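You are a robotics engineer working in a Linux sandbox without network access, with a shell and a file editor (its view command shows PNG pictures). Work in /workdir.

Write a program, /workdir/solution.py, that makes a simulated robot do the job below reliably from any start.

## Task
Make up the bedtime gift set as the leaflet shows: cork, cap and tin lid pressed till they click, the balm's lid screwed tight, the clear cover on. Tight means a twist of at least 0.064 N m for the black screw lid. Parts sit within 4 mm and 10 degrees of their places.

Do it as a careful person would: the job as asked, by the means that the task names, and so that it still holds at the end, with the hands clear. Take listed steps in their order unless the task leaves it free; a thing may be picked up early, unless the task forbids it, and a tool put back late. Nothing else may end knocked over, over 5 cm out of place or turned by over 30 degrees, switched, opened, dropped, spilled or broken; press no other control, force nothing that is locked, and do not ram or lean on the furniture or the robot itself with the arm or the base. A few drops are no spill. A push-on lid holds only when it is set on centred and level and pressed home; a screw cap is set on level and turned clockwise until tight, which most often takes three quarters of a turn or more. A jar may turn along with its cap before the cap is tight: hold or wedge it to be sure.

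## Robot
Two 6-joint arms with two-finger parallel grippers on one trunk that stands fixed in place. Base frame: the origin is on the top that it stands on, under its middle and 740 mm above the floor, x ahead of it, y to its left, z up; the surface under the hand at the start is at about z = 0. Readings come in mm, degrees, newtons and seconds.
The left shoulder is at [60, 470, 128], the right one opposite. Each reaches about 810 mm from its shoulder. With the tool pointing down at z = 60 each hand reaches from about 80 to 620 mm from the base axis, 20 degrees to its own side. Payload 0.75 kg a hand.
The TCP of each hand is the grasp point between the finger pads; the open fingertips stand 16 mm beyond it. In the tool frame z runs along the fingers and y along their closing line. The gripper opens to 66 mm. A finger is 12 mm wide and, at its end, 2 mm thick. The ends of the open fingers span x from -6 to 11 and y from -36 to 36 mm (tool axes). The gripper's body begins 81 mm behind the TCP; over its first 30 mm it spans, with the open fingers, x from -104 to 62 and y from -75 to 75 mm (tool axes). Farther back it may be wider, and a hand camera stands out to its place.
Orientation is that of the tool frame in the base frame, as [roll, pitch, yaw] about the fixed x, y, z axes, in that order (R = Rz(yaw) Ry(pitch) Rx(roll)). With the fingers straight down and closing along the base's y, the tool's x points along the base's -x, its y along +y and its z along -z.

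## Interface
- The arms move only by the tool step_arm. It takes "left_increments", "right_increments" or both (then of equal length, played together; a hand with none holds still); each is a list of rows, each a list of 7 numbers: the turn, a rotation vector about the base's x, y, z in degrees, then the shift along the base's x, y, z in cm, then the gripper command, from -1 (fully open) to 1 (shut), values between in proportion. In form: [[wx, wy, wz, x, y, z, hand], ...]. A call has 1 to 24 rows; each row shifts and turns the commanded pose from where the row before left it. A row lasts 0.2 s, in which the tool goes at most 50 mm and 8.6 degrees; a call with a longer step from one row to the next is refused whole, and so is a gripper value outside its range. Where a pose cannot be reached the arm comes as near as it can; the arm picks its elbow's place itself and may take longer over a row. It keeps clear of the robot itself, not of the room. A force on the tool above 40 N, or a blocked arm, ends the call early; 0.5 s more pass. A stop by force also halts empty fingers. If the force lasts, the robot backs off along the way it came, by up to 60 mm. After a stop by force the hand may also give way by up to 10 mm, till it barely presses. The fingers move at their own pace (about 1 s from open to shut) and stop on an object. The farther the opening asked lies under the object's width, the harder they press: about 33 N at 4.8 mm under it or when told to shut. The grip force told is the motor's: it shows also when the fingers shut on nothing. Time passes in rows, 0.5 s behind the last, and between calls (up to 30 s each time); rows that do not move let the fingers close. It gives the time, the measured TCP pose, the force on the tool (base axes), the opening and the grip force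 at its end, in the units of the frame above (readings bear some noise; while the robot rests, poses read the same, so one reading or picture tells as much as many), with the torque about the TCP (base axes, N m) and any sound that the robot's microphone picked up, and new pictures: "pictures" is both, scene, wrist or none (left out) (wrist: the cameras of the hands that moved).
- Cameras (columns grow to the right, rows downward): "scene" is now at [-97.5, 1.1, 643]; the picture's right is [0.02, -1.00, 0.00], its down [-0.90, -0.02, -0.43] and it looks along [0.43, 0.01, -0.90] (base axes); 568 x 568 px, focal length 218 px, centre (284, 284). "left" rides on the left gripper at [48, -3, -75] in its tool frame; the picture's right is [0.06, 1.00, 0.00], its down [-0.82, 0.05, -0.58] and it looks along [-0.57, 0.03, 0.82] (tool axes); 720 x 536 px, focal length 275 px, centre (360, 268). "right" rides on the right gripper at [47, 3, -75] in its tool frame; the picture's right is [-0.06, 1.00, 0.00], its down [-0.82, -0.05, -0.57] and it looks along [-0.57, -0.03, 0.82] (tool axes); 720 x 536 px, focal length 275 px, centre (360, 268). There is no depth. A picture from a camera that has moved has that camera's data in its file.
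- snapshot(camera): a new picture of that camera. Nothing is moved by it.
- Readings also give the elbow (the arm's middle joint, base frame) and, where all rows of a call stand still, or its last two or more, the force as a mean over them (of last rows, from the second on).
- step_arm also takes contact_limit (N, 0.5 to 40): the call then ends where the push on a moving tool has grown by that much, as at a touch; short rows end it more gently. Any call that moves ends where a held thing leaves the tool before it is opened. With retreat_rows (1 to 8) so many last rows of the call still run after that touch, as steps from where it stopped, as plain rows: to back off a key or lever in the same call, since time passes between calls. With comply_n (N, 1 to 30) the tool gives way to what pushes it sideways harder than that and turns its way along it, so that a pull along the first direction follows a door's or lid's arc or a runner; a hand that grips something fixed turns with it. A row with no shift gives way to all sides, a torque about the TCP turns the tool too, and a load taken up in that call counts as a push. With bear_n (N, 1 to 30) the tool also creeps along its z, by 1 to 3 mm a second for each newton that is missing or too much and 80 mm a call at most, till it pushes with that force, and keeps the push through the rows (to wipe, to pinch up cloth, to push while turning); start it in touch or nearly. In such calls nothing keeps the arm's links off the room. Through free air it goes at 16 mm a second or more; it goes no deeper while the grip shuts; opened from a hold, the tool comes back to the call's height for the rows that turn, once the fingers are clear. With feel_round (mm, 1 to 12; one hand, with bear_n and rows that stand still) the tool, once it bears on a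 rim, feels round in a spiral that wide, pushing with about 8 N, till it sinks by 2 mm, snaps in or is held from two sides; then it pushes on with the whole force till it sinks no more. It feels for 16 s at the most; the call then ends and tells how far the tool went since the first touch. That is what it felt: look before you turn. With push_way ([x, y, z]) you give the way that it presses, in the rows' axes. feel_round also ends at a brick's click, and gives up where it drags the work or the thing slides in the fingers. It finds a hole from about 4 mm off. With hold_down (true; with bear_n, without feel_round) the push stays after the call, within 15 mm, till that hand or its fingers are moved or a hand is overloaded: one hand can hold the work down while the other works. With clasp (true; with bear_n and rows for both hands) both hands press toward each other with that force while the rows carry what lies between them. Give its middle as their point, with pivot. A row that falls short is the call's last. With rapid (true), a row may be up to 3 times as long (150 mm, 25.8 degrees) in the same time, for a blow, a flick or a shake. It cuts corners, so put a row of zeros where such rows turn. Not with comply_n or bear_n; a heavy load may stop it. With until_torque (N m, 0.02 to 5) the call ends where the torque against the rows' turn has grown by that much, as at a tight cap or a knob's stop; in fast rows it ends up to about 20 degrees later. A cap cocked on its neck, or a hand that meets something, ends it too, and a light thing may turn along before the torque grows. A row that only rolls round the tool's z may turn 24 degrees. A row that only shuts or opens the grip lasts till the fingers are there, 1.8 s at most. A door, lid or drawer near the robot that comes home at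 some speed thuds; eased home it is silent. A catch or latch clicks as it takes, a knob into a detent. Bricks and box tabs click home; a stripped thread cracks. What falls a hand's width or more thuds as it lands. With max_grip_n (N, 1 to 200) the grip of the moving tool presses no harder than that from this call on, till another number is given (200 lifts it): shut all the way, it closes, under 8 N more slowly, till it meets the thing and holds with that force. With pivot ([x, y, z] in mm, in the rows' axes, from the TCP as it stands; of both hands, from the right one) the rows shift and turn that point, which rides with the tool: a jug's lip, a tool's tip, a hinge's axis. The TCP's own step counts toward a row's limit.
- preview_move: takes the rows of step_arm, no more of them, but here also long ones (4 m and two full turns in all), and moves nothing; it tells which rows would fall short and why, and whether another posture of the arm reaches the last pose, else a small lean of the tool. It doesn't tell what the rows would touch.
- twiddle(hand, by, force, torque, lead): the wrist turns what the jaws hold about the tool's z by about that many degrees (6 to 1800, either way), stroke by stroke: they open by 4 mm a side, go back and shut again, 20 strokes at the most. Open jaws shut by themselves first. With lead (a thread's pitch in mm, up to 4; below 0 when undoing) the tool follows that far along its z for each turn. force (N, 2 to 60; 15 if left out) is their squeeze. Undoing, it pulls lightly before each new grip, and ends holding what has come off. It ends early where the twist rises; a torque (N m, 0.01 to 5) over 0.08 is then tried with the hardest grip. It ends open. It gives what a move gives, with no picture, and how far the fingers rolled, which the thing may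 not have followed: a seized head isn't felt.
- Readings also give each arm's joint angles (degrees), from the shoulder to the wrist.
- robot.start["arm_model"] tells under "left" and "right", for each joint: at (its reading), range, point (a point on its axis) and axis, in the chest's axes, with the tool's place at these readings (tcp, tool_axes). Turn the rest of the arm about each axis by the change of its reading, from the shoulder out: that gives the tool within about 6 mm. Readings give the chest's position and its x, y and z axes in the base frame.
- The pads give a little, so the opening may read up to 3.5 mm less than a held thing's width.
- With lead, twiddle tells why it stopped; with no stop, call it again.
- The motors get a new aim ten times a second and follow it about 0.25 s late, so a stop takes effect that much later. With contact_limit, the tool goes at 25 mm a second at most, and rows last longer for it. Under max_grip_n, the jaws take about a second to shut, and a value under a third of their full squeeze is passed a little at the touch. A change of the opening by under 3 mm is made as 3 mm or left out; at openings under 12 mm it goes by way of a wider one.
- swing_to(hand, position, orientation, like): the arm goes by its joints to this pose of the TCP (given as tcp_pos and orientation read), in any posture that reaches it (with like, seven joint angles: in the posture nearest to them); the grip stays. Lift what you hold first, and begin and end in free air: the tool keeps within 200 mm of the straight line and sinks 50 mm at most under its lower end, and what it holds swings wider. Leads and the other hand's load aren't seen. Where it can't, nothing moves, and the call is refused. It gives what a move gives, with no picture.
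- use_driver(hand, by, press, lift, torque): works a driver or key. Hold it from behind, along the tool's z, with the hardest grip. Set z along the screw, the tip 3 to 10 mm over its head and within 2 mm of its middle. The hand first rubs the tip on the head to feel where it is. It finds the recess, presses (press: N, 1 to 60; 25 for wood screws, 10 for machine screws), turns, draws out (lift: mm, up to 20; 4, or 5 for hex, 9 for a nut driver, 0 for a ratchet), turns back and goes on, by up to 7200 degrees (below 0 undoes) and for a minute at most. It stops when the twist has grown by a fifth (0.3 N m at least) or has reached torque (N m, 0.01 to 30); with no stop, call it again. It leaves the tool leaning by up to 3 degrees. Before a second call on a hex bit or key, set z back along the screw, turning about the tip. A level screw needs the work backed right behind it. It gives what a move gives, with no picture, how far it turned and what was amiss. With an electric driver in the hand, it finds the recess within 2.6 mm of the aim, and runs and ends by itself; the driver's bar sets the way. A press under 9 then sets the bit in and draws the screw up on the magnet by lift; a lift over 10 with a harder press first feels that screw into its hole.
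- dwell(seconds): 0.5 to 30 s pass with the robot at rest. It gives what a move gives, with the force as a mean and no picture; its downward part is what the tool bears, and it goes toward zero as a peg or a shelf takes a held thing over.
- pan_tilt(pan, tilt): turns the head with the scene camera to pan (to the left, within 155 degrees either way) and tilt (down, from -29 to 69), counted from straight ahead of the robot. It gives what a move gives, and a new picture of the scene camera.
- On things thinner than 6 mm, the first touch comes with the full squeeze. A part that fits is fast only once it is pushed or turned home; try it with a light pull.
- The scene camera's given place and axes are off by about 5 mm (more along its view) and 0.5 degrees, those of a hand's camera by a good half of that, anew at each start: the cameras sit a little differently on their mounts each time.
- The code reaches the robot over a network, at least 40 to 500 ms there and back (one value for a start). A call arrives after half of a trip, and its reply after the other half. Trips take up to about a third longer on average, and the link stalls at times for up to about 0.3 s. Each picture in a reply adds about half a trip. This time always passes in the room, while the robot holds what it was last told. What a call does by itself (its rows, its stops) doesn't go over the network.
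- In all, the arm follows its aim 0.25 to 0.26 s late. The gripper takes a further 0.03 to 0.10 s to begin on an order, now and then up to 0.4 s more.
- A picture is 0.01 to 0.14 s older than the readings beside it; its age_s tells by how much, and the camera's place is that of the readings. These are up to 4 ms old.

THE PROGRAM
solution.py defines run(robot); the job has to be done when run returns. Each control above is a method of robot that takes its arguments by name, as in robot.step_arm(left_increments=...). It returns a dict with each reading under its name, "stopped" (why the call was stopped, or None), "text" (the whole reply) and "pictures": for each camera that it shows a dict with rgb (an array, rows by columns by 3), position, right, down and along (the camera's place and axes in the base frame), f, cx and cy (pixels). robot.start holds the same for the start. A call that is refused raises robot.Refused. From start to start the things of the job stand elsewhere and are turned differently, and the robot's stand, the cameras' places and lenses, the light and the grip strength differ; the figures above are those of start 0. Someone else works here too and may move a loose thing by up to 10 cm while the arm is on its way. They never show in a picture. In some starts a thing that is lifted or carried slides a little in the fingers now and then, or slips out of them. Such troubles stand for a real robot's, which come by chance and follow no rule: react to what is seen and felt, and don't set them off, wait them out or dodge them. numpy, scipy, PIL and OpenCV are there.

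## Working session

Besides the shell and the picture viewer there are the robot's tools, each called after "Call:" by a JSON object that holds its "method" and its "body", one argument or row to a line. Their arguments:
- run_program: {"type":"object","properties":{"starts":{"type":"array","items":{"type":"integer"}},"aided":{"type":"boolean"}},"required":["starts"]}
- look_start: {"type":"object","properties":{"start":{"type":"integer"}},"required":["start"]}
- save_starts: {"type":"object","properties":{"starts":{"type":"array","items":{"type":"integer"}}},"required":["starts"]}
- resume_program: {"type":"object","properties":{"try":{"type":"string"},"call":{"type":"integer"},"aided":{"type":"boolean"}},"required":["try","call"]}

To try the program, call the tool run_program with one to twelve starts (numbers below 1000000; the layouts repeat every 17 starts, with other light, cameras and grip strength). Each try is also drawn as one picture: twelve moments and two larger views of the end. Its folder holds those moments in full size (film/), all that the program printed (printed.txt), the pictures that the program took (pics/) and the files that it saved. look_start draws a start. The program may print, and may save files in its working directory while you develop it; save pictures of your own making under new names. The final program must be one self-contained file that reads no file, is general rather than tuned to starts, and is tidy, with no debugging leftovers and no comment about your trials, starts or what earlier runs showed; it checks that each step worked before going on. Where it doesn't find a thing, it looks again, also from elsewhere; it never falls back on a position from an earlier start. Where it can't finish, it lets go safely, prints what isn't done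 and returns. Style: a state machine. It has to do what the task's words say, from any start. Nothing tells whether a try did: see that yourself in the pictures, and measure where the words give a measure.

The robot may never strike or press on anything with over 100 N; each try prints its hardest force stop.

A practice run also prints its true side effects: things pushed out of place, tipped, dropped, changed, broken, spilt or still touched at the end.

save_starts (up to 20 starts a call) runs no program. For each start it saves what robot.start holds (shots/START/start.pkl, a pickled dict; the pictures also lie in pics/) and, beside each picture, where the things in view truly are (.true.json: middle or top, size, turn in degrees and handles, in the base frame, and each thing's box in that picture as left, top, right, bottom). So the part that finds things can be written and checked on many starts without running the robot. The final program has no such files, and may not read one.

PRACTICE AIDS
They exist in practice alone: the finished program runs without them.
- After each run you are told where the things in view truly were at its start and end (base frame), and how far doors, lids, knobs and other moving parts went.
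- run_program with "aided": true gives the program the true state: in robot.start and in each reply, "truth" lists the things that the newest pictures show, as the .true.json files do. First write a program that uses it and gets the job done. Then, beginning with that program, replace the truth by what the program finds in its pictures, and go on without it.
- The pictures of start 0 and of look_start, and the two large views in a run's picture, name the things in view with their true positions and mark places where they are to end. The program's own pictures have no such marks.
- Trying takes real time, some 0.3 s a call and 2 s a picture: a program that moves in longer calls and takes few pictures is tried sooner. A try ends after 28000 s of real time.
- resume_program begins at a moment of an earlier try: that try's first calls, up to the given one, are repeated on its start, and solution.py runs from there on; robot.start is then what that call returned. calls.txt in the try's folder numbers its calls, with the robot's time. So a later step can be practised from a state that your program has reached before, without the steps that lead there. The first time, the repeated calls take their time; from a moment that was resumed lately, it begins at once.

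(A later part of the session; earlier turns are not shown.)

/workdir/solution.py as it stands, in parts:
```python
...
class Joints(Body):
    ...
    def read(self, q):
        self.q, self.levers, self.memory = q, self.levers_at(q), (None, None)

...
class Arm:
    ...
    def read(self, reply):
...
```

```bash
cd /workdir; cat src/a_geom.py src/b_shapes.py src/c_belief.py src/d_parts.py
```

```text
from contextlib import suppress
from functools import lru_cache
from itertools import product

import cv2
import numpy as np
from scipy.spatial import ConvexHull
from scipy.spatial.transform import Rotation


# ---------------------------------------------------------------- geometry

def rot(w):
    """Rotation matrix of a rotation vector (radians)."""
    return cv2.Rodrigues(np.asarray(w, float))[0]


def rotvec(R):
    return Rotation.from_matrix(R).as_rotvec()


def skew(v):
    return np.array([[0, -v[2], v[1]], [v[2], 0, -v[0]], [-v[1], v[0], 0]])


def frame(R=None, p=(0, 0, 0)):
    T = np.eye(4)
    if R is not None:
        T[:3, :3] = R
    T[:3, 3] = p
    return T


def inv(T):
    return frame(T[:3, :3].T, -T[:3, :3].T @ T[:3, 3])


def shift(x, y, z):
    return frame(None, (x, y, z))


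def turn(axis, degrees):
    return frame(rot(np.eye(3)["xyz".index(axis)] * np.radians(degrees)))


def apply(T, points):
    return np.asarray(points, float) @ T[:3, :3].T + T[:3, 3]


def nudge(T, d):
    """T shifted by d[:3] and turned by d[3:] about its own origin, in the outer axes."""
    return frame(rot(d[3:]) @ T[:3, :3], T[:3, 3] + d[:3])


def gap(A, B):
    """The nudge that takes B to A."""
    return np.r_[A[:3, 3] - B[:3, 3], rotvec(A[:3, :3] @ B[:3, :3].T)]


def moved(T, d):
    """T shifted by d[:3] and turned by d[3:], in its own axes."""
    return T @ frame(rot(d[3:]), d[:3])


def motion(A, B):
    """The move that takes B to A."""
    return gap(inv(B) @ A, np.eye(4))


def adjoint(T):
    """Takes a small move in the axes of T to the same move in the outer axes."""
    A = np.zeros((6, 6))
    A[:3, :3] = A[3:, 3:] = T[:3, :3]
    A[:3, 3:] = skew(T[:3, 3]) @ T[:3, :3]
    return A


def doubt(mm, degrees):
    """The covariance of a pose, from its spread along and about the three axes."""
    return np.diag(np.r_[np.ones(3) * mm, np.ones(3) * np.radians(degrees)] ** 2 + 1e-12)


def yaw_of(T):
    return np.degrees(np.arctan2(T[1, 0], T[0, 0]))


def upright(x, y, z, yaw=0.0):
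    return shift(x, y, z) @ turn("z", yaw)


def wrap(degrees, period=360.0):
    return (degrees + period / 2) % period - period / 2


def norm(v):
    return float(np.linalg.norm(v))


DOWN = frame(np.diag([-1.0, 1.0, -1.0]))


# ---------------------------------------------------------------- shapes

class Solid:
    """A convex body. Its outline counts as a line only if it is given a colour."""

    def __init__(self, corners, colour=None):
        self.corners = np.asarray(corners, float)
        self.colour = colour
        hull = ConvexHull(self.corners)
        self.faces = hull.equations
        self.planes = np.unique(np.round(self.faces, 4), axis=0)
        edges = [(*np.delete(face, k), i, j)
                 for i, face in enumerate(hull.simplices) for k, j in enumerate(hull.neighbors[i])
                 if i < j and self.faces[i, :3] @ self.faces[j, :3] < 0.99999]
        self.edges = np.array(edges)
        self.middle = (self.corners.min(0) + self.corners.max(0)) / 2
        self.radius = np.linalg.norm(self.corners - self.middle, axis=1).max()

    def outline(self, eye):
        """The segments of its silhouette as seen from eye."""
        front = self.faces[:, :3] @ eye + self.faces[:, 3] > 0
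        rim = self.edges[front[self.edges[:, 2]] != front[self.edges[:, 3]]]
        return self.corners[rim[:, :2]]

    def crosses(self, eye, points, grow, beyond=1.0):
        """Which rays from eye to the points (prolonged by the factor beyond) meet it."""
        rays = points - eye
        to_middle = self.middle - eye
        miss = np.linalg.norm(np.cross(rays, to_middle), axis=1) / np.linalg.norm(rays, axis=1)
        near = miss < self.radius + abs(grow)
        start = self.planes[:, :3] @ eye + self.planes[:, 3] - grow
        slope = rays[near] @ self.planes[:, :3].T
        at = -start / np.where(np.abs(slope) < 1e-9, 1e-9, slope)
        enter = np.where(slope < 0, at, 0).max(1, initial=0)
        leave = np.where(slope >= 0, at, beyond).min(1, initial=beyond)
        near[near] = enter < leave
        return near


class Shape:
    """Convex solids, whose outlines show in a picture, and marks: other lines that show."""

    def __init__(self, solids, marks=(), period=0, bulk=None, lying=None):
        self.solids = solids
        self.lying = lying  # for a thing on its side: the pose of its upright shape
        self.bulk = bulk or solids  # what the hands have to keep clear of
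        self.marks = np.vstack(marks) if marks else np.zeros((0, 2, 3))
        self.period = period  # the least turn that leaves it the same; 0 for a round thing
        self.corners = np.vstack([s.corners for s in self.bulk])
        self.height = self.corners[:, 2].max()
        self.radius = np.linalg.norm(self.corners[:, :2], axis=1).max()

    def core(self):
        """Points well inside the first solid; on a thing that lies, a patch between its foot and its label."""
        low, high = self.solids[0].corners.min(0), self.solids[0].corners.max(0)
        if self.lying is not None:
            return low + (high - low) * np.array(list(product((0.12, 0.24, 0.36), (0.3, 0.5, 0.7), (0.93,))))
        width = (high - low)[:2].min()
        return np.vstack([circle(r * width, low[2] + z * (high - low)[2], n=7)
                          for r, z in ((0.36, 0.2), (0.18, 0.55), (0.36, 0.9))])

    def mapped(self, T):
        return Shape([Solid(apply(T, s.corners), s.colour) for s in self.solids],
                     [apply(T, self.marks)], self.period)

    def fallen(self):
        """The shapes that it has when it lies on a side, with its top toward x."""
        for yaw in (0, 90) if self.period == 180 else (0,):
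            pose = turn("y", 90) @ turn("z", yaw)
            pose = shift(-self.height / 2, 0, -apply(pose, self.corners)[:, 2].min()) @ pose
            shape = self.mapped(pose)
            yield Shape(shape.solids, [shape.marks], 360, lying=pose)

    def squashed(self, axes, scale, shear=0.0):
        """The shape, narrowed and sheared along the y of these axes."""
        return self.mapped(axes @ frame([[1, 0, 0], [shear, scale, 0], [0, 0, 1]]) @ inv(axes))

    def hides(self, eye, points, grow):
        return np.any([s.crosses(eye, points, grow) for s in self.solids], axis=0)

    def edges(self, eye, step):
        """Points, step radians apart, on the lines seen from eye, and the lines' ways there."""
        points, ways = spread(self.marks, eye, step)
        found = [(points, ways, ~self.hides(eye, points, -0.2))]
        for solid in (s for s in self.solids if s.colour):
            points, ways = spread(solid.outline(eye), eye, step)
            seen = np.ones(len(points), bool)
            for other in self.solids:
                if other is not solid:
                    same = other.colour == solid.colour
                    seen &= ~other.crosses(eye, points, 0.2, 9.0 if same else 1.0)
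            found.append((points, ways, seen))
        return np.vstack([p[s] for p, _, s in found]), np.vstack([w[s] for _, w, s in found])


def spread(segments, eye, step):
    spans = segments[:, 1] - segments[:, 0]
    rays = segments.mean(1) - eye
    angles = np.linalg.norm(np.cross(spans, rays), axis=1) / (rays ** 2).sum(1) + 1e-12
    ends = np.cumsum(angles)
    at = np.arange(step / 2, angles.sum(), step)
    i = np.minimum(np.searchsorted(ends, at), len(ends) - 1)
    points = segments[i, 1] - spans[i] * ((ends[i] - at) / angles[i])[:, None]
    return points, spans[i] / np.linalg.norm(spans[i], axis=1)[:, None]


def circle(r, z, x=0.0, y=0.0, n=40):
    a = np.arange(n) * 2 * np.pi / n
    return np.c_[x + r * np.cos(a), y + r * np.sin(a), np.full(n, z)]


def oblong(a, b, z, x=0.0, y=0.0, r=0.0):
    """The corners of a rectangle of a by b, rounded by r."""
    return np.array([(x + sx * (a / 2 - r) + r * np.cos(t), y + sy * (b / 2 - r) + r * np.sin(t), z)
                     for k, (sx, sy) in enumerate([(1, 1), (-1, 1), (-1, -1), (1, -1)])
                     for t in (k + np.linspace(0, 1, 4 if r else 1)) * np.pi / 2])


def loop(points):
    return np.stack([points, np.roll(points, -1, axis=0)], axis=1)


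def lathe(colour, *profile):
    return Solid(np.vstack([circle(r, z) for r, z in profile]), colour)


def bar(start, end, radius):
    """A rough rod between two points."""
    knob = radius * np.vstack([np.eye(3), -np.eye(3), oblong(1.2, 1.2, 0.6), oblong(1.2, 1.2, -0.6)])
    return Solid(np.vstack([start + knob, end + knob]))


def block(colour, a, b, low, high, r=0.0):
    rings = [oblong(a - 2 * inset, b - 2 * inset, z, r=max(r - inset, 0))
             for inset, rise in ([(r, 0), (0.3 * r, 0.3 * r), (0, r)] if r else [(0, 0)])
             for z in (low + rise, high - rise)]
    return Solid(np.vstack(rings), colour)



# ---------------------------------------------------------------- what is known of all poses

JOINTS = [0, 1, 3, 4, 5, 6]


class Chain:
    """The kinematics of one arm."""

    def __init__(self, start, side):
        model = start["arm_model"][side]
        chest = frame(np.array(start["chest axes"]).T, start["chest position"])
        axes = np.array(model["axis"])[JOINTS] @ chest[:3, :3].T
        self.axes = axes / np.linalg.norm(axes, axis=1)[:, None]
        self.points = apply(chest, np.array(model["point"])[JOINTS])
        self.at = np.radians(model["at"])[JOINTS]
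        self.limits = np.radians(model["range"])[JOINTS]
        self.tool = chest @ frame(rot(rotvec(np.array(model["tool_axes"]).T)), model["tcp"])
        self.shoulder, elbow, wrist = self.points[[1, 2, 4]]
        self.wrist = apply(inv(self.tool), wrist)
        self.clockwise = np.sign(self.axes[-1] @ self.tool[:3, 2])
        self.span = norm(elbow - self.shoulder) + norm(wrist - elbow)

    def forward(self, q):
        """The tool's pose, and its gap per radian of each joint."""
        T, axes, points = np.eye(4), [], []
        for axis, point, angle in zip(self.axes, self.points, q - self.at):
            axes.append(T[:3, :3] @ axis)
            points.append(apply(T, point))
            R = rot(axis * angle)
            T = T @ frame(R, point - R @ point)
        T = T @ self.tool
        axes = np.array(axes)
        return T, np.vstack([np.cross(axes, T[:3, 3] - np.array(points)).T, axes.T])

    def inverse(self, goal, q):
        """The joint angles near q that reach the goal, or None."""
        for _ in range(30):
            T, J = self.forward(q)
            step = np.linalg.lstsq(J, gap(goal, T), rcond=1e-7)[0]
            size = np.abs(step).max()
            q = q + step * min(1.0, 0.4 / max(size, 1e-9))
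            if size < 2e-4:
                return q
        return None

    def stretch(self, goal):
        """How far the arm has to be stretched for the goal; 1 is straight."""
        return norm(apply(goal, self.wrist) - self.shoulder) / self.span


class Body:
    """Something whose pose on its parent (or in the base frame) is to be estimated."""

    def __init__(self, parent=None, value=None):
        self.parent, self.value = parent, value
        self.slot = None

    def pose(self):
        return self.parent.pose() @ self.value if self.parent else self.value

    def twists(self):
        return adjoint(self.pose())

    def corrected(self, value, error):
        return moved(value, error)


class Joints(Body):
    """An arm's end. Its value is the joints' error: six fixed parts and six that grow with load."""

    def __init__(self, chain):
        super().__init__()
        self.chain = chain
        self.read(chain.at)

    def read(self, q):
        self.q, self.levers, self.memory = q, self.levers_at(q), (None, None)

    def levers_at(self, q):
        T, J = self.chain.forward(q)
        return (J[2] + np.cross(J[3:].T, -100 * T[:3, 2])[:, 2]) / 1000

    def error_at(self, q):
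        return self.value[:6] + self.value[6:] * self.levers_at(q)

    def forward(self):
        angles = self.q + self.value[:6] + self.value[6:] * self.levers
        if not np.array_equal(angles, self.memory[0]):
            self.memory = angles, self.chain.forward(angles)
        return self.memory[1]

    def pose(self):
        return self.forward()[0]

    def twists(self):
        T, J = self.forward()
        return adjoint(frame(None, T[:3, 3])) @ np.hstack([J, J * self.levers])

    def corrected(self, value, error):
        return value + error


class Belief:
    """An iterated Kalman filter over a tree of bodies."""

    def __init__(self):
        self.bodies = []
        self.P = np.zeros((0, 0))

    def put(self, body, parent, value, covariance):
        """Gives the body a new place, forgetting what was known of it."""
        if body.slot is None:
            body.slot = slice(len(self.P), len(self.P) + len(covariance))
            self.bodies.append(body)
            self.P = np.pad(self.P, (0, len(covariance)))
        body.parent, body.value = parent, value
        self.P[body.slot, :] = self.P[:, body.slot] = 0
        self.P[body.slot, body.slot] = covariance
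        return body

    def loosen(self, body, covariance):
        self.P[body.slot, body.slot] += covariance

    def fade(self, body, kept, covariance):
        """Lets a body that strays about its parent with that covariance stray anew."""
        body.value = moved(np.eye(4), kept * motion(body.value, np.eye(4)))
        self.P[body.slot, :] *= kept
        self.P[:, body.slot] *= kept
        self.loosen(body, (1 - kept ** 2) * covariance)

    def relation(self, body, other):
        """The pose of body on other, and its move per error of the state."""
        H = np.zeros((6, len(self.P)))
        for link, sign in ((body, 1), (other, -1)):
            while link:
                H[:, link.slot] += sign * link.twists()
                link = link.parent
        pose = body.pose()
        return inv(other.pose()) @ pose if other else pose, adjoint(inv(pose)) @ H

    def guess(self, body, other):
        """The pose of body on other, and its covariance."""
        pose, H = self.relation(body, other)
        return pose, H @ self.P @ H.T + doubt(0, 0)

    def hand_over(self, body, parent):
        """From now on the body rides on another parent."""
        value, H = self.relation(body, parent)
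        F = np.eye(len(self.P))
        F[body.slot] = H
        self.P = F @ self.P @ F.T
        body.parent, body.value = parent, value

    def observe(self, body, other, pose, information, pull=np.zeros(6)):
        """Takes in a measurement whose cost at moved(pose, d) is d'information d/2 - pull'd."""
        before = [b.value for b in self.bodies]
        error = np.zeros(len(self.P))
        for _ in range(3):
            now, H = self.relation(body, other)
            gain = self.P @ H.T @ np.linalg.inv(np.eye(6) + information @ H @ self.P @ H.T)
            error = gain @ (pull + information @ (H @ error - motion(now, pose)))
            for b, value in zip(self.bodies, before):
                b.value = b.corrected(value, error[b.slot])
        self.P -= gain @ information @ H @ self.P
        self.P = (self.P + self.P.T) / 2


# ---------------------------------------------------------------- the parts of the set

def slab(colour, a, b, low, high, x=0.0, y=0.0):
    return Solid(np.vstack([oblong(a, b, z, x, y) for z in (low, high)]), colour)


def posts(a, b, low, high):
    return np.stack([oblong(a, b, low), oblong(a, b, high)], axis=1)


def roll_on(colour):
    return Shape([lathe(colour, (10, 0), (11, 1), (11, 46), (10.4, 69.4), (9.8, 70))],
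                 [loop(circle(10.2, 70))])


def board(a, b):
    return Shape([slab(None, a, b, 0, BOARD_TOP)], [loop(oblong(a - 16, b - 16, BOARD_TOP))],
                 period=180, bulk=[slab(None, a, b, 0, BOARD_TOP - 5)])


def clear_cover():
    """The glass shows by its edges alone; the ribbon and the bow are solid."""
    t = np.arange(16) * np.pi / 8
    out = (1 + np.cos(t)) / 2
    solids = [block("gold", 20, 18, 100.5, 121.3, 4.2), slab("gold", 16.2, 211, 101.4, 101.9)]
    for s in (1, -1):
        solids.append(slab("gold", 16.2, 0.5, 0, 101.9, y=s * 105.4))
        solids.append(Solid(np.vstack([
            np.c_[k * (6.8 + 5.6 * out), s * (6 + 38.2 * out), 112.3 + 7.5 * np.sin(t)]
            for k in (1, -1)]), "gold"))
    return Shape(solids, [loop(oblong(140, 209.6, 101.5)), posts(140, 209.6, 0, 101.5)],
                 period=180, bulk=solids + [slab(None, 144, 214, 0, 101.5)])


FLOOR, BOX_TOP, FOAM_TOP, BOARD_TOP = 6.0, 34.0, 20.0, 12.0

# Where the leaflet has each thing, on the foam: x to the back, y to the left.
HOLES = {"salts jar": (31, 66), "mist bottle": (34, 2), "candle tin": (30, -63),
         "purple roll-on": (-37, 76), "green roll-on": (-37, 33),
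         "balm jar": (-35, -19), "tea caddy": (-35, -73)}

SHAPES = {
    "box": Shape(
        [slab(None, 148, 218, 0, FLOOR)]
        + [slab(None, 3.1, 206.4, 0, BOX_TOP, x=s * 66.65) for s in (1, -1)]
        + [slab(None, 136.4, 3.1, 0, BOX_TOP, y=s * 101.65) for s in (1, -1)],
        [loop(oblong(148, 218, z)) for z in (0, FLOOR)]
        + [loop(oblong(a, a + 70, z)) for a in (136.4, 130.2) for z in (FLOOR, BOX_TOP)]
        + [posts(136.4, 206.4, FLOOR, BOX_TOP)], period=180),
    "foam": Shape(
        [slab(None, 128, 198, 0, FOAM_TOP)],
        [loop(oblong(128, 198, z)) for z in (0, FOAM_TOP)]
        + [loop(circle(r, FOAM_TOP, *HOLES[name])) for name, r in (
            ("salts jar", 21.6), ("mist bottle", 16.6), ("candle tin", 25.6),
            ("purple roll-on", 11.7), ("green roll-on", 11.7))]
        + [loop(oblong(37.5, 37.5, FOAM_TOP, *HOLES["balm jar"])),
           loop(oblong(41.5, 29.5, FOAM_TOP, *HOLES["tea caddy"]))], period=360),
    "cover": clear_cover(),
    "goods board": board(280, 250),
    "packaging board": board(335, 250),
    "leaflet": Shape(
        [Solid(np.vstack([oblong(1, 420, z, x) for x, z in ((-76, 0), (-73, 0), (77, 264))]), "paper")],
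        period=360, bulk=[slab(None, 17, 420, 0, 29.5 * k + 25, x=17 * k - 68) for k in range(9)]),
    "salts jar": Shape([lathe("pale", (18.6, 0), (21, 2.4), (21, 51.3), (18.1, 57)),
                        lathe("pale", (18.1, 57), (18.1, 64))], [loop(circle(14.25, 64))]),
    "mist bottle": Shape([lathe("blue", (13.5, 0), (16, 2.5), (16, 66), (11.5, 72.4)),
                          lathe("gold", (9.1, 72.4), (9.1, 82.3)),
                          lathe(None, (6, 82.3), (6, 90))], [loop(circle(6.1, 90))]),
    "candle tin": Shape([lathe("copper", (23.3, 0), (25, 1.7), (25, 41.3)),
                         lathe("copper", (23.1, 41.3), (23.1, 48))], [loop(circle(22.2, 48))]),
    "purple roll-on": roll_on("purple"),
    "green roll-on": roll_on("green"),
    "balm jar": Shape([block("yellow", 36, 36, 0, 37.2, 3.4),
                       lathe("yellow", (13.7, 37.2), (13.7, 44.5))],
                      [loop(circle(11.4, 44.5))], period=90),
    "tea caddy": Shape([block("teal", 40, 28, 0, 56, 1.5), block("metal", 39.8, 28.8, 52, 59.8, 2)],
                       [loop(oblong(37.4, 25, 60, r=1)), loop(oblong(40, 28, 50, r=1.5))]
                       + [loop(oblong(20.5, 23.3, x)[:, ::-1] + (0, 0, 32.65)) for x in (20, -20)], period=180),
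    "cork": Shape([lathe("cork", (13.5, 0), (13.7, 7.3)), lathe("cork", (18.1, 7.3), (18.2, 19))],
                  [loop(circle(18.2, 19))]),
    "spray cap": Shape([lathe("white", (12.5, 0), (12.5, 24), (11.5, 25))]),
    "tin lid": Shape([lathe("copper", (25.8, 0), (25.8, 6.5), (25.2, 12.7))], [loop(circle(25.15, 12.7))]),
    "screw lid": Shape([lathe("black", (16.9, 0), (16.9, 12), (16.5, 13))], [loop(circle(16.5, 13))]),
}

# The ranges of hue (degrees), saturation and brightness.
COLOURS = {
    "purple": ((235, 320), (0.2, 1), (0, 1)), "blue": ((200, 250), (0.15, 1), (0, 1)),
    "teal": ((150, 205), (0.2, 1), (0, 1)), "green": ((80, 155), (0.2, 1), (0, 1)),
    "yellow": ((33, 60), (0.42, 1), (0, 1)), "brown": ((22, 40), (0.4, 1), (0, 0.9)),
    "copper": ((8, 28), (0.42, 1), (0, 1)), "pink": ((-20, 22), (0.12, 0.55), (0.3, 1)),
    "white": ((0, 360), (0, 0.28), (0.45, 1)), "grey": ((0, 360), (0, 0.3), (0, 0.48)),
}

# The colours that a thing shows, that of its sides first, and their least share of it.
# Large and tall things come first.
TINTS = {
    "box": (("purple",), 0.3), "packaging board": (("grey",), 0.2), "goods board": (("grey",), 0.3),
    "leaflet": (("white", "pink"), 0.3), "foam": (("pink",), 0.3), "cover": (("yellow", "brown"), 0.6),
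    "mist bottle": (("blue",), 0.15), "green roll-on": (("green",), 0.3),
    "purple roll-on": (("purple",), 0.3), "salts jar": (("white", "pink"), 0.5),
    "tea caddy": (("teal", "white"), 0.5), "candle tin": (("copper", "white", "green"), 0.5),
    "balm jar": (("yellow",), 0.15), "spray cap": (("white",), 0.35), "cork": (("brown",), 0.55),
    "tin lid": (("copper",), 0.6), "screw lid": (("grey",), 0.6),
}


@lru_cache(maxsize=None)
def fingers(opening):
    """The fingers, in the tool frame, with the edges of them that the hand's camera sees."""
    blade = [(7, 0, 17.06), (-2, 0, 17.06), (7, 2.3, 17.06), (-2, 2.3, 17.06),
             (8.3, 0.4, 13), (8.3, 3.95, 13), (-3.8, 0.4, 13), (-3.8, 3.95, 13),
             (16, 4.1, -25), (16, 20.3, -25), (-17.5, 20.3, -25),
             (-24.7, 6.1, -45), (-24.7, 29, -45), (19, 6.1, -45), (19, 29, -45)]
    root = [(x, y, z) for x in (-31, 22) for y in (5, 60) for z in (-40, -81)]
    lines = [[(5.6, -0.07, 17.06), (-0.6, -0.07, 17.06)],
             [(8.3, 3.95, 13), (16, 20.31, -25)], [(-3.79, 0.39, 13), (-24.67, 6.11, -45)]]
    sides = [lambda p, s=s: (np.array(p) + (0, opening / 2, 0)) * (1, s, 1) for s in (1, -1)]
    return Shape([Solid(side(p)) for side in sides for p in (blade, root)],
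                 [side(lines) for side in sides], period=360)


class Part(Body):
    def __init__(self, name, shape):
        super().__init__()
        self.name, self.shape = name, shape
        self.looks = shape  # differs from the shape while the fingers squash it
        self.stances = [shape]  # the shapes in which it is sought
        self.trust = 0.0  # how well pictures have borne out its place; 0 if it is missing

    def may_have_fallen(self):
        shape = SHAPES[self.name]
        if shape.radius < 30 and shape.height > 20:
            self.stances = [shape, *shape.fallen()]
```

```bash
cd /workdir; cat src/e_view.py src/f_arm.py
```

```text
# ---------------------------------------------------------------- matching shapes to pictures

def camera_pose(picture):
    axes = np.array([picture["right"], picture["down"], picture["along"]]).T
    return frame(rot(rotvec(axes)), picture["position"])


def sample(image, at):
    """The image's values at these pixel positions; zero outside it."""
    at = np.asarray(at, np.float32)
    flat = at.reshape(-1, 2)
    rows = np.pad(flat, ((0, -len(flat) % 256 or 256), (0, 0))).reshape(-1, 256, 2)
    values = cv2.remap(image, rows, None, cv2.INTER_LINEAR)
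    return values.reshape(-1, *image.shape[2:])[:len(flat)].reshape(at.shape[:-1] + image.shape[2:])


class Match:
    """A pose of a shape in a camera's axes, and how the picture bears it out."""

    def __init__(self, pose, seen=0.0, support=0.0, information=None, pull=None, surprise=0.0):
        self.pose = pose
        self.seen = seen  # the share of its lines that is in sight
        self.support = support  # the share of those that lies on edges of the picture
        self.information, self.pull = information, pull
        self.surprise = surprise  #D
        self.merit = support - 0.004 * surprise


class View:
    """One picture, with the body of the camera that took it."""

    def __init__(self, picture, camera):
        self.camera = camera
        self.rgb = picture["rgb"]
        self.f = picture["f"]
        self.centre = np.array([picture["cx"], picture["cy"]]) - 0.5
        self.size = np.array(self.rgb.shape[1::-1])
        self.image = cv2.GaussianBlur(self.rgb.astype(np.float32), (0, 0), 0.6)
        tone = np.log(cv2.GaussianBlur(self.image, (0, 0), 0.6) + 25)
        gx, gy = cv2.Sobel(tone, -1, 1, 0) / 8, cv2.Sobel(tone, -1, 0, 1) / 8
        xx, yy, xy = ((a * b) @ np.ones(3, np.float32) for a, b in ((gx, gx), (gy, gy), (gx, gy)))
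        self.grain = {0: np.dstack([xx - yy, 2 * xy]) / (xx + yy + np.float32(0.035 ** 2))[..., None]}

    def project(self, points):
        return self.f * points[..., :2] / np.maximum(points[..., 2:], 1) + self.centre

    def agreement(self, pixels, normals, blur):
        """Near 1 where an edge runs across the normal, near -1 where one runs along it."""
        if blur not in self.grain:
            self.grain[blur] = cv2.GaussianBlur(self.grain[0], (0, 0), blur) * max(1, 0.6 * blur)
        nx, ny = normals[..., 0], normals[..., 1]
        grain = sample(self.grain[blur], pixels)
        return grain[..., 0] * (nx * nx - ny * ny) + grain[..., 1] * 2 * nx * ny

    def shown(self, pose, points, blockers):
        """Which points of a thing at this pose are in the picture and not hidden."""
        points = apply(pose, points)
        pixels = self.project(points)
        free = (points[:, 2] > 15) & ((pixels > 4) & (pixels < self.size - 5)).all(1)
        for shape, place in blockers:
            free[free] = ~shape.hides(place[:3, 3], apply(place, points[free]), 0.6)
        return free

    def lines(self, shape, pose, blockers, most=320):
        """Points on the shape's lines that are in sight, the lines' ways, and the share in sight."""
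        eye = inv(pose)[:3, 3]
        step = np.clip(shape.radius * self.f / norm(eye) / 28, 2.5, 6) / self.f
        points, ways = shape.edges(eye, step)
        keep = np.flatnonzero(self.shown(pose, points, blockers))
        seen = len(keep) / len(points) if len(keep) >= 14 else 0.0
        keep = keep[np.linspace(0, len(keep) - 1, min(most, len(keep))).astype(int)]
        return points[keep], ways[keep], seen

    def trace(self, pose, points, ways):
        """The points' pixels, the lines' normals there, and the pixels' moves per move of the pose."""
        seen = apply(pose, points)
        lens = np.zeros((len(seen), 2, 3))
        lens[:, 0, 0] = lens[:, 1, 1] = 1
        lens[:, :, 2] = -seen[:, :2] / seen[:, 2:]
        by_shift = (lens * (self.f / seen[:, 2])[:, None, None]) @ pose[:3, :3]
        along = np.einsum("nij,nj->ni", by_shift, ways)
        along /= np.linalg.norm(along, axis=1)[:, None] + 1e-9
        moves = np.concatenate([by_shift, np.cross(points[:, None], by_shift)], axis=2)
        return self.project(seen), along[:, ::-1] * (1, -1), moves

    def snap(self, pixels, normals, reach):
        """How far along the normals the nearest clear edges lie, and how clear they are."""
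        steps = np.arange(-reach - 1, reach + 1.01, 0.5)
        across = pixels[:, None] + normals[:, None] * steps[:, None]
        beside = normals[:, None, ::-1] * (1.3, -1.3)
        colours = sum(sample(self.image, across + k * beside) for k in (-1, 0, 1)) / 3
        slope = np.linalg.norm(colours[:, 2:] - colours[:, :-2], axis=2)
        left, middle, right = slope[:, :-2], slope[:, 1:-1], slope[:, 2:]
        steps = steps[2:-2]
        merit = np.sqrt(middle) * (middle >= left) * (middle > right) * np.exp(-(steps / reach) ** 2)
        best = np.arange(len(pixels)), merit.argmax(1)
        a, b, c = left[best], middle[best], right[best]
        offsets = steps[best[1]] + 0.5 * np.clip(0.5 * (a - c) / (a - 2 * b + c - 1e-6), -0.5, 0.5)
        return offsets, (merit[best] > 0) * b ** 2 / (b ** 2 + 6.0 ** 2)

    def candidates(self, shape, pose, covariance, blockers):
        """The few poses within the doubt whose lines lie best on edges of the picture."""
        points, ways, seen = self.lines(shape, pose, blockers, most=110)
        if not seen:
            return []
        pixels, normals, moves = self.trace(pose, points, ways)
        root = np.linalg.cholesky(covariance)
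        across = np.einsum("ni,nij->nj", normals, moves) @ root
        _, reach, axes = np.linalg.svd(across / np.sqrt(len(points)), full_matrices=False)
        if reach[0] < 0.7:
            return [pose]
        basis = root @ axes.T * (reach > 0.15)
        if not shape.period:
            basis[5] = 0
        flow = (moves @ basis).reshape(-1, 6).astype(np.float32)
        dice = np.random.default_rng(0)
        best, width = np.zeros((1, 6)), np.full(6, 1.5)
        for blur in [b for b in (4, 2) if reach[0] > 1.5 * b] + [1]:
            tries = best[dice.integers(len(best), size=1500)] + dice.normal(size=(1500, 6)) * width
            tries = np.vstack([best, tries])
            shifted = pixels + (tries.astype(np.float32) @ flow.T).reshape(len(tries), -1, 2)
            score = self.agreement(shifted, normals, blur).mean(1) - 0.004 * (tries ** 2).sum(1)
            best = tries[distinct(tries * reach, score, 1.5 * blur, 12 if blur > 1 else 3)]
            width = np.minimum(0.6 * blur / (reach + 1e-9), 0.7)
        return [moved(pose, basis @ b) for b in best]

    def polish(self, shape, pose, expected, covariance, blockers):
        """Settles the pose on the picture's edges, held by what was expected."""
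        stiffness = np.linalg.inv(covariance)
        for reach, renew in ((3.5, True), (2.5, False), (2, True), (1.5, False)):
            if renew:
                points, ways, seen = self.lines(shape, pose, blockers)
                if not seen:
                    return Match(pose)
            pixels, normals, moves = self.trace(pose, points, ways)
            offsets, clarity = self.snap(pixels, normals, reach)
            A = np.einsum("ni,nij->nj", normals, moves)
            astray, step = motion(pose, expected), np.zeros(6)
            for _ in range(4):
                misses = offsets - A @ step
                weights = clarity / (1 + (misses / (0.25 * reach)) ** 2) / 0.3 ** 2 * min(1, 40 / len(A))
                information = A.T @ (A * weights[:, None])
                step = np.linalg.solve(information + stiffness,
                                       A.T @ (weights * offsets) - stiffness @ astray)
            pose = moved(pose, step)
        misses = offsets - A @ step
        agreement = np.clip(self.agreement(pixels + moves @ step, normals, 0), 0, 1)
        support = np.mean(np.sqrt(agreement) * np.exp(-(misses / 0.9) ** 2) * (clarity > 0))
        return Match(pose, seen, support, information, A.T @ (weights * misses),
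                     (astray + step) @ stiffness @ (astray + step))

    def match(self, shape, expected, covariance, blockers):
        matches = [self.polish(shape, pose, expected, covariance, blockers)
                   for pose in self.candidates(shape, expected, covariance, blockers)]
        return max(matches, key=lambda m: m.merit, default=Match(expected))

    def narrowed(self, shape, pose, covariance, within):
        """The covariance, given that the shape lies within so many pixels of the right place."""
        moves = self.trace(pose, shape.corners, shape.corners)[2].reshape(-1, 6)
        return np.linalg.inv(np.linalg.inv(covariance) + moves.T @ moves / len(moves) / within ** 2)

    def tinted(self, colours):
        """1 where the picture has one of these colours."""
        hue, saturation, brightness = cv2.split(cv2.cvtColor(self.image / 255, cv2.COLOR_RGB2HSV))
        masks = [((hue - h[0]) % 360 <= h[1] - h[0]) & (s[0] <= saturation) & (saturation <= s[1])
                 & (v[0] <= brightness) & (brightness <= v[1] + 0.01)
                 for h, s, v in (COLOURS[colour] for colour in colours)]
        return np.float32(np.any(masks, axis=0))

    def floor(self, height, step):
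        """The points at that height, in the base frame, that every step-th pixel looks at."""
        eye = self.camera.pose()
        pixels = np.mgrid[:self.size[0]:step, :self.size[1]:step].reshape(2, -1).T
        rays = np.c_[(pixels - self.centre) / self.f, np.ones(len(pixels))] @ eye[:3, :3].T
        rays = rays[rays[:, 2] < -0.3]
        return eye[:3, 3] + rays * (height - eye[2, 3]) / rays[:, 2:]

    def sweep(self, shape, tints, spots, yaws, blockers):
        """The poses, of these spots and yaws, at which the shape's colours and lines show best."""
        base, core, lies = inv(self.camera.pose()), shape.core(), shape.lying is not None
        tint, least = self.tinted(tints[0]), tints[1]

        def share(at, yaw):
            return sample(tint, self.project(apply(base, at[:, None] + apply(turn("z", yaw), core)))).mean(1)

        shares = np.max([share(spots, yaw) for yaw in (range(0, 360, 20) if lies else [0])], axis=0)
        fitting = shares >= least
        fitting[fitting] = self.shown(base, spots[fitting] + core[-7:].mean(0), blockers)
        spots, shares = spots[fitting], shares[fitting]
        reach, found = max(35, 0.6 * shape.radius), []
        for middle in spots[distinct(spots, shares, reach, 60 if shape.radius < 50 else 6)]:
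            near = spots[np.linalg.norm(spots - middle, axis=1) < reach]
            steps = np.float32((near - middle) @ base[:3, :3].T)[:, None]
            for yaw in yaws:
                pose = base @ upright(*middle, yaw)
                points, ways, seen = self.lines(shape, pose, blockers, most=70)
                if seen > 0.2:
                    normals = self.trace(pose, points, ways)[1]
                    pixels = self.project(np.float32(apply(pose, points)) + steps)
                    scores = self.agreement(pixels, normals, 2).mean(1) * min(1, 0.4 + seen)
                    if lies:
                        scores[share(near, yaw) < least] = -np.inf
                    found.append((*near[scores.argmax()], yaw, scores.max()))
        found = np.reshape(found, (-1, 5))
        places = found[:, :4] * (1, 1, 1, np.radians(shape.radius))
        return [upright(*found[i, :4]) for i in distinct(places, found[:, 4], 0.25 * shape.radius, 4)]


def distinct(points, scores, apart, count):
    """The indices of the best points that lie at least so far from one another."""
    scores, chosen = np.array(scores, float), []
    while len(chosen) < count and len(scores) and scores.max() > -np.inf:
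        chosen.append(scores.argmax())
        scores[np.linalg.norm(points - points[chosen[-1]], axis=1) < apart] = -np.inf
    return chosen


# ---------------------------------------------------------------- moving an arm

PLAY = np.radians([0.2, 0.4, 0.29, 0.25, 0.3, 0.22])  # how far friction makes each joint trail
SAG = np.radians([0, 2.9, 1.1, 0, 0, 0])  # how far the arm's weight draws it, per metre of lever
GRIND = 0.57  # the share of that sag by which the weight adds to the play
STIFFNESS = np.array([62, 111, 144, 8, 54, 5.6]) * 1e3  # N mm per radian
SLACK = doubt(0.6, 0.2)  # what the arm's model leaves unexplained
SHOULDER, ROLL, FINE = 1, 5, [0, 3, 4, 5]
WIDEST, HARDEST = 66.0, 200.0


class Trouble(Exception):
    """A step did not work out."""


class Arm:
    def __init__(self, robot, side, belief):
        self.robot, self.side, self.belief = robot, side, belief
        self.chain = Chain(robot.start, side)
        self.base = Shape([Solid(np.vstack([circle(r, z, *self.chain.shoulder[:2], n=16) for z in (0, top)]))
                           for r, top in ((92, 135), (45, 330))])
        errors = np.radians([1.3, 0.6, 0.6, 2.3, 2.3, 2.3, 0.01, 1.5, 1.5, 2, 2, 0.01])
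        self.joints = belief.put(Joints(self.chain), None, np.zeros(12), np.diag(errors ** 2))
        self.hand = belief.put(Body(), self.joints, np.eye(4), SLACK)
        self.fingers = belief.put(Part("fingers", None), self.hand, np.eye(4), doubt(0.4, 0.1))
        self.sounds = ""
        self.read(robot.start)
        mount = inv(self.reading) @ camera_pose(robot.start["pictures"][side])
        self.camera = belief.put(Body(), self.hand, mount, doubt(2.5, 0.25))
        self.bias, self.way = np.zeros(6), np.zeros(6)
        self.opening, self.grip_limit = WIDEST, HARDEST
        self.load = None
        self.let_drift()

    def read(self, reply):
        self.reply = reply
        self.sounds += " " + str(reply.get("heard") or "")
        turned = Rotation.from_euler("xyz", reply[self.side + "_orientation"], degrees=True)
        self.reading = frame(turned.as_matrix(), reply[self.side + "_tcp_pos"])
        angles = np.radians(reply[self.side + "_joint angles"])[JOINTS]
        exact = self.chain.inverse(self.reading, angles)
        self.q = angles if exact is None else exact
        self.belief.fade(self.hand, np.exp(-norm(self.q - self.joints.q)), SLACK)
        self.joints.read(self.q)
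        self.width = reply[self.side + "_grip_width"]
        self.squeeze = reply[self.side + "_gripper_force"]
        self.fingers.looks = fingers(round(self.width))
        elbow, wrist = reply[self.side + "_elbow"], apply(self.reading, self.chain.wrist)
        hand = np.vstack([oblong(166, 150, z, x=-21) for z in (-81, -120)] + [oblong(20, 80, 16)])
        joints = [self.chain.shoulder, elbow, wrist, apply(self.reading, (0, 0, -100))]
        self.links = Shape([self.base.solids[0], Solid(apply(self.reading, hand))]
                           + [bar(a, b, 45) for a, b in zip(joints, joints[1:])])

    def pose(self):
        return self.hand.pose()

    def solve(self, goal, near=None, margin=4.0):
        """The readings of the joints at which the hand truly has that pose, or None."""
        goal = goal @ inv(self.hand.value)
        if self.chain.stretch(goal) > 0.995:
            return None
        q = self.chain.inverse(goal, self.posture(goal) if near is None else near)
        if q is None:
            return None
        if near is None:
            q = wrap(q, 2 * np.pi)
        q = q - self.joints.error_at(q)
        low, high = self.chain.limits.T
        return q if np.degrees(np.minimum(q - low, high - q)).min() > margin else None

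    def posture(self, goal):
        """Roughly the joint angles for the goal, with the elbow up and the wrist bent down."""
        q = np.radians([0, 20, 70, 0, 80, 0.0])
        x, y, _ = apply(goal, self.chain.wrist) - self.chain.shoulder
        q[0] = np.arctan2(y, x) * np.sign(self.chain.axes[0, 2])
        T, J = self.chain.forward(q)
        q[ROLL] = np.radians(yaw_of(inv(T) @ goal)) * np.sign(J[3:, ROLL] @ T[:3, 2])
        return q

    def rates(self, point):
        """How a point that rides with the hand shifts and turns per radian of each joint."""
        T, J = self.joints.forward()
        return np.vstack([J[:3] + np.cross(J[3:].T, point - T[:3, 3]).T, J[3:]])

    def let_drift(self):
        """The commanded pose is no longer known, except that it is near the measured one."""
        self.command, self.aim, self.adrift = self.reading, self.q, True

    def anchor(self):
        """In free air: makes the commanded pose known again."""
        if self.adrift:
            orientation = Rotation.from_matrix(self.command[:3, :3]).as_euler("xyz", degrees=True)
            try:
                self.read(self.robot.swing_to(
                    hand=self.side, position=self.command[:3, 3].tolist(), orientation=orientation.tolist(),
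                    like=self.reply[self.side + "_joint angles"]))
            except self.robot.Refused:
                note("anchor refused")  #D
                return
            self.adrift = False

    def play(self, aims, hold=0, look=False):
        """Sends joint aims, one a row."""
        rows, grip = [], 1 - 2 * self.opening / WIDEST
        for aim in aims:
            pose = self.chain.forward(aim)[0]
            step = gap(pose, self.command)
            count = int(max(norm(step[:3]) / 48, np.degrees(norm(step[3:])) / 8.4)) + 1
            rows += [[*np.degrees(step[3:] / count).tolist(), *(step[:3] / 10 / count).tolist(), grip]] * count
            self.command, self.aim = pose, aim
        rows += [[0, 0, 0, 0, 0, 0, grip]] * hold
        for first in range(0, len(rows), 24):
            pictures = "wrist" if look and first + 24 >= len(rows) else "none"
            self.read(self.robot.step_arm(**{self.side + "_increments": rows[first:first + 24]},
                                          pictures=pictures, max_grip_n=self.grip_limit))
            short = any(key.startswith(self.side + " hand out of reach") for key in self.reply)
            if self.reply["stopped"] or short:
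                self.let_drift()
                raise Trouble(f"the {self.side} arm stopped: {self.reply['stopped'] or 'out of reach'}")

    def rest(self, q, way=0):
        """The aim that holds the joints at q: free of friction, or about to slip the given way."""
        sag = SAG * self.joints.levers_at(q)
        return q + sag + self.bias + way * (PLAY + GRIND * np.abs(sag))

    def lead(self, path):
        """The aims that draw the joints along the path against their friction."""
        aims, turned, last = [], np.zeros(6), self.q.copy()
        for q in path:
            going = np.abs(q - last) > np.radians(0.05)
            way = np.where(going, np.sign(q - last), self.way)
            turned = turned * (way == self.way) + np.abs(q - last) * going
            self.way, last = way, np.where(going, q, last)
            aims.append(self.rest(q, way))
        return aims, turned

    def follow(self, poses, look=False, free=True, shake=0.0):
        """Goes through the poses, one a row. In free air it learns how far the joints trail."""
        path, q = [], self.q
        for pose in poses:
            q = self.solve(pose, q, margin=1.0)
            if q is None:
                raise Trouble(f"the {self.side} arm cannot reach where it has to go")
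            path.append(q)
        aims, turned = self.lead(path)
        if shake:
            aims += [aims[-1], *shaken(self.rest(q), shake)]
            turned[FINE], self.way = np.inf, np.zeros(6)
        self.play(aims, 1, look)
        if free:
            self.bias += np.minimum(turned / np.radians(1.5), 0.55) * np.clip(q - self.q, -0.02, 0.02)

    def line(self, start, goal, pace):
        """Poses on the straight way, at most pace mm apart, that ease in at the goal."""
        way = gap(goal, start)
        count = int(max(norm(way[:3]) / pace, np.degrees(norm(way[3:])) / 5)) + 1
        return [nudge(start, way * share) for share in eased(count)]

    def go(self, goal, pace=20, **options):
        self.follow(self.line(self.pose(), goal, pace), **options)

    def turns_for(self, error):
        """The turns of the joints that take out a small error of the hand."""
        return np.linalg.lstsq(self.joints.forward()[1], error, rcond=1e-5)[0]

    def correct(self, error):
        """Adds the hand's error to the command, which creeps up on the goal without overshoot."""
        self.play([self.aim + self.turns_for(error)], 1)

    def trim(self, point, error, shake, look=False):
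        """Takes out a point's level error and its yaw with the joints that follow small orders."""
        weights = np.array([10, 10, 0, 60, 60, 1000])
        aim = self.aim.copy()
        aim[FINE] += np.linalg.lstsq(self.rates(point)[:, FINE] * weights[:, None],
                                     error * weights, rcond=None)[0]
        self.play(shaken(aim, shake), 1, look)

    def lag(self, point):
        """How far the point has stayed above where the shoulder was told to bring it."""
        rate = self.rates(point)[2, SHOULDER]
        return (self.rest(self.q, -np.sign(rate)) - self.aim)[SHOULDER] * rate

    def sink(self, point, depth, wiggle=0.0, look=False):
        """Lowers the point by the shoulder alone, which keeps it on a known arc."""
        rate, slack = self.rates(point)[2, SHOULDER], max(0, -self.lag(point))
        aims = np.tile(self.aim, (int(depth / 2) + 2, 1))
        aims[:, SHOULDER] -= (slack + np.linspace(0, depth, len(aims))) / rate
        aims[:-1, ROLL] += np.radians(wiggle) * (-1) ** np.arange(len(aims) - 1)
        self.way[SHOULDER] = -np.sign(rate)
        self.play(aims, 1, look)

    def bear(self, q, point, force):
        """From the joint angles q, at which the point touches, presses straight down."""
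        give = -force * self.rates(point)[2] / STIFFNESS
        aim = self.rest(q, np.tanh(give / PLAY)) + give
        self.play([self.aim + (aim - self.aim) * share for share in (0.33, 0.67, 1)], 1)

    def ease(self, point):
        """Stops the shoulder from pushing the point down."""
        aim = self.aim.copy()
        aim[SHOULDER] = self.rest(self.q)[SHOULDER]
        if self.lag(point) > 3:
            self.play([aim], 1)

    def roll(self, degrees):
        """Turns the hand about its own axis: clockwise, if it points down."""
        self.play([self.aim + self.chain.clockwise * np.radians(degrees) * np.eye(6)[ROLL]], 1)

    def rolled(self):
        """How far the hand is turned clockwise from the middle of its range, in degrees."""
        return self.chain.clockwise * np.degrees(self.q[ROLL])

    def twist(self):
        """The torque against a clockwise turn, with the wrist's friction."""
        return -self.reading[:3, 2] @ self.reply[self.side + "_wrist_torque"]

    def set_fingers(self, opening, limit=HARDEST):
        self.opening, self.grip_limit = float(np.clip(opening, 0, WIDEST)), limit
        self.play([], 3)

    def view(self):
        """A picture from where the hand is now."""
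        pictures = self.reply.get("pictures") or {}
        if self.side not in pictures:
            pictures = self.robot.snapshot(camera=self.side)["pictures"]
        return View(pictures[self.side], self.camera)


def eased(count):
    """Shares of a way in count even steps, of which the last is cut into two."""
    return [k / count for k in range(1, count)] + [1 - 0.3 / count, 1.0]


def shaken(aim, degrees):
    """The aim with a jerk of the hand's roll, which frees the light joints from friction."""
    return [aim, aim + np.radians(degrees) * np.eye(6)[ROLL], aim]
```

```bash
cd /workdir; python3 - <<'E'
import ast,re,collections
s=open('solution.py').read(); t=ast.parse(s)
words=collections.Counter(re.findall(r'[A-Za-z_]\w*',s))
for n in ast.walk(t):
    if isinstance(n,(ast.FunctionDef,ast.ClassDef)) and words[n.name]<2: print('def once',n.name)
    if isinstance(n,ast.Name) and isinstance(n.ctx,ast.Store) and words[n.id]<2: print('name once',n.id)
    if isinstance(n,ast.Attribute) and isinstance(n.ctx,ast.Store) and words[n.attr]<2: print('attr once',n.attr)
for f in ast.walk(t):
    if isinstance(f,ast.FunctionDef):
        st={n.id for n in ast.walk(f) if isinstance(n,ast.Name) and isinstance(n.ctx,ast.Store)}|{a.arg for a in f.args.args}
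        ld={n.id for n in ast.walk(f) if isinstance(n,ast.Name) and isinstance(n.ctx,ast.Load)}
        u=st-ld-{'_','self'}
        if u: print(f.name,u)
import builtins
defined=set(dir(builtins))|{n.id for n in ast.walk(t) if isinstance(n,ast.Name) and isinstance(n.ctx,ast.Store)}|{n.name for n in ast.walk(t) if isinstance(n,(ast.FunctionDef,ast.ClassDef))}|{a.arg for n in ast.walk(t) if isinstance(n,ast.arguments) for a in n.args+n.kwonlyargs+[x for x in (n.vararg,n.kwarg) if x]}|{(a.asname or a.name) for n in ast.walk(t) if isinstance(n,(ast.Import,ast.ImportFrom)) for a in n.names}|{n.name for n in ast.walk(t) if isinstance(n,ast.ExceptHandler)}
print('undefined',{n.id for n in ast.walk(t) if isinstance(n,ast.Name)}-defined)
E
cp solution.py tmp/final_026.py; md5sum solution.py
```

```text
undefined set()
ec3b146076feff45d79cebb72ba31963  solution.py
```

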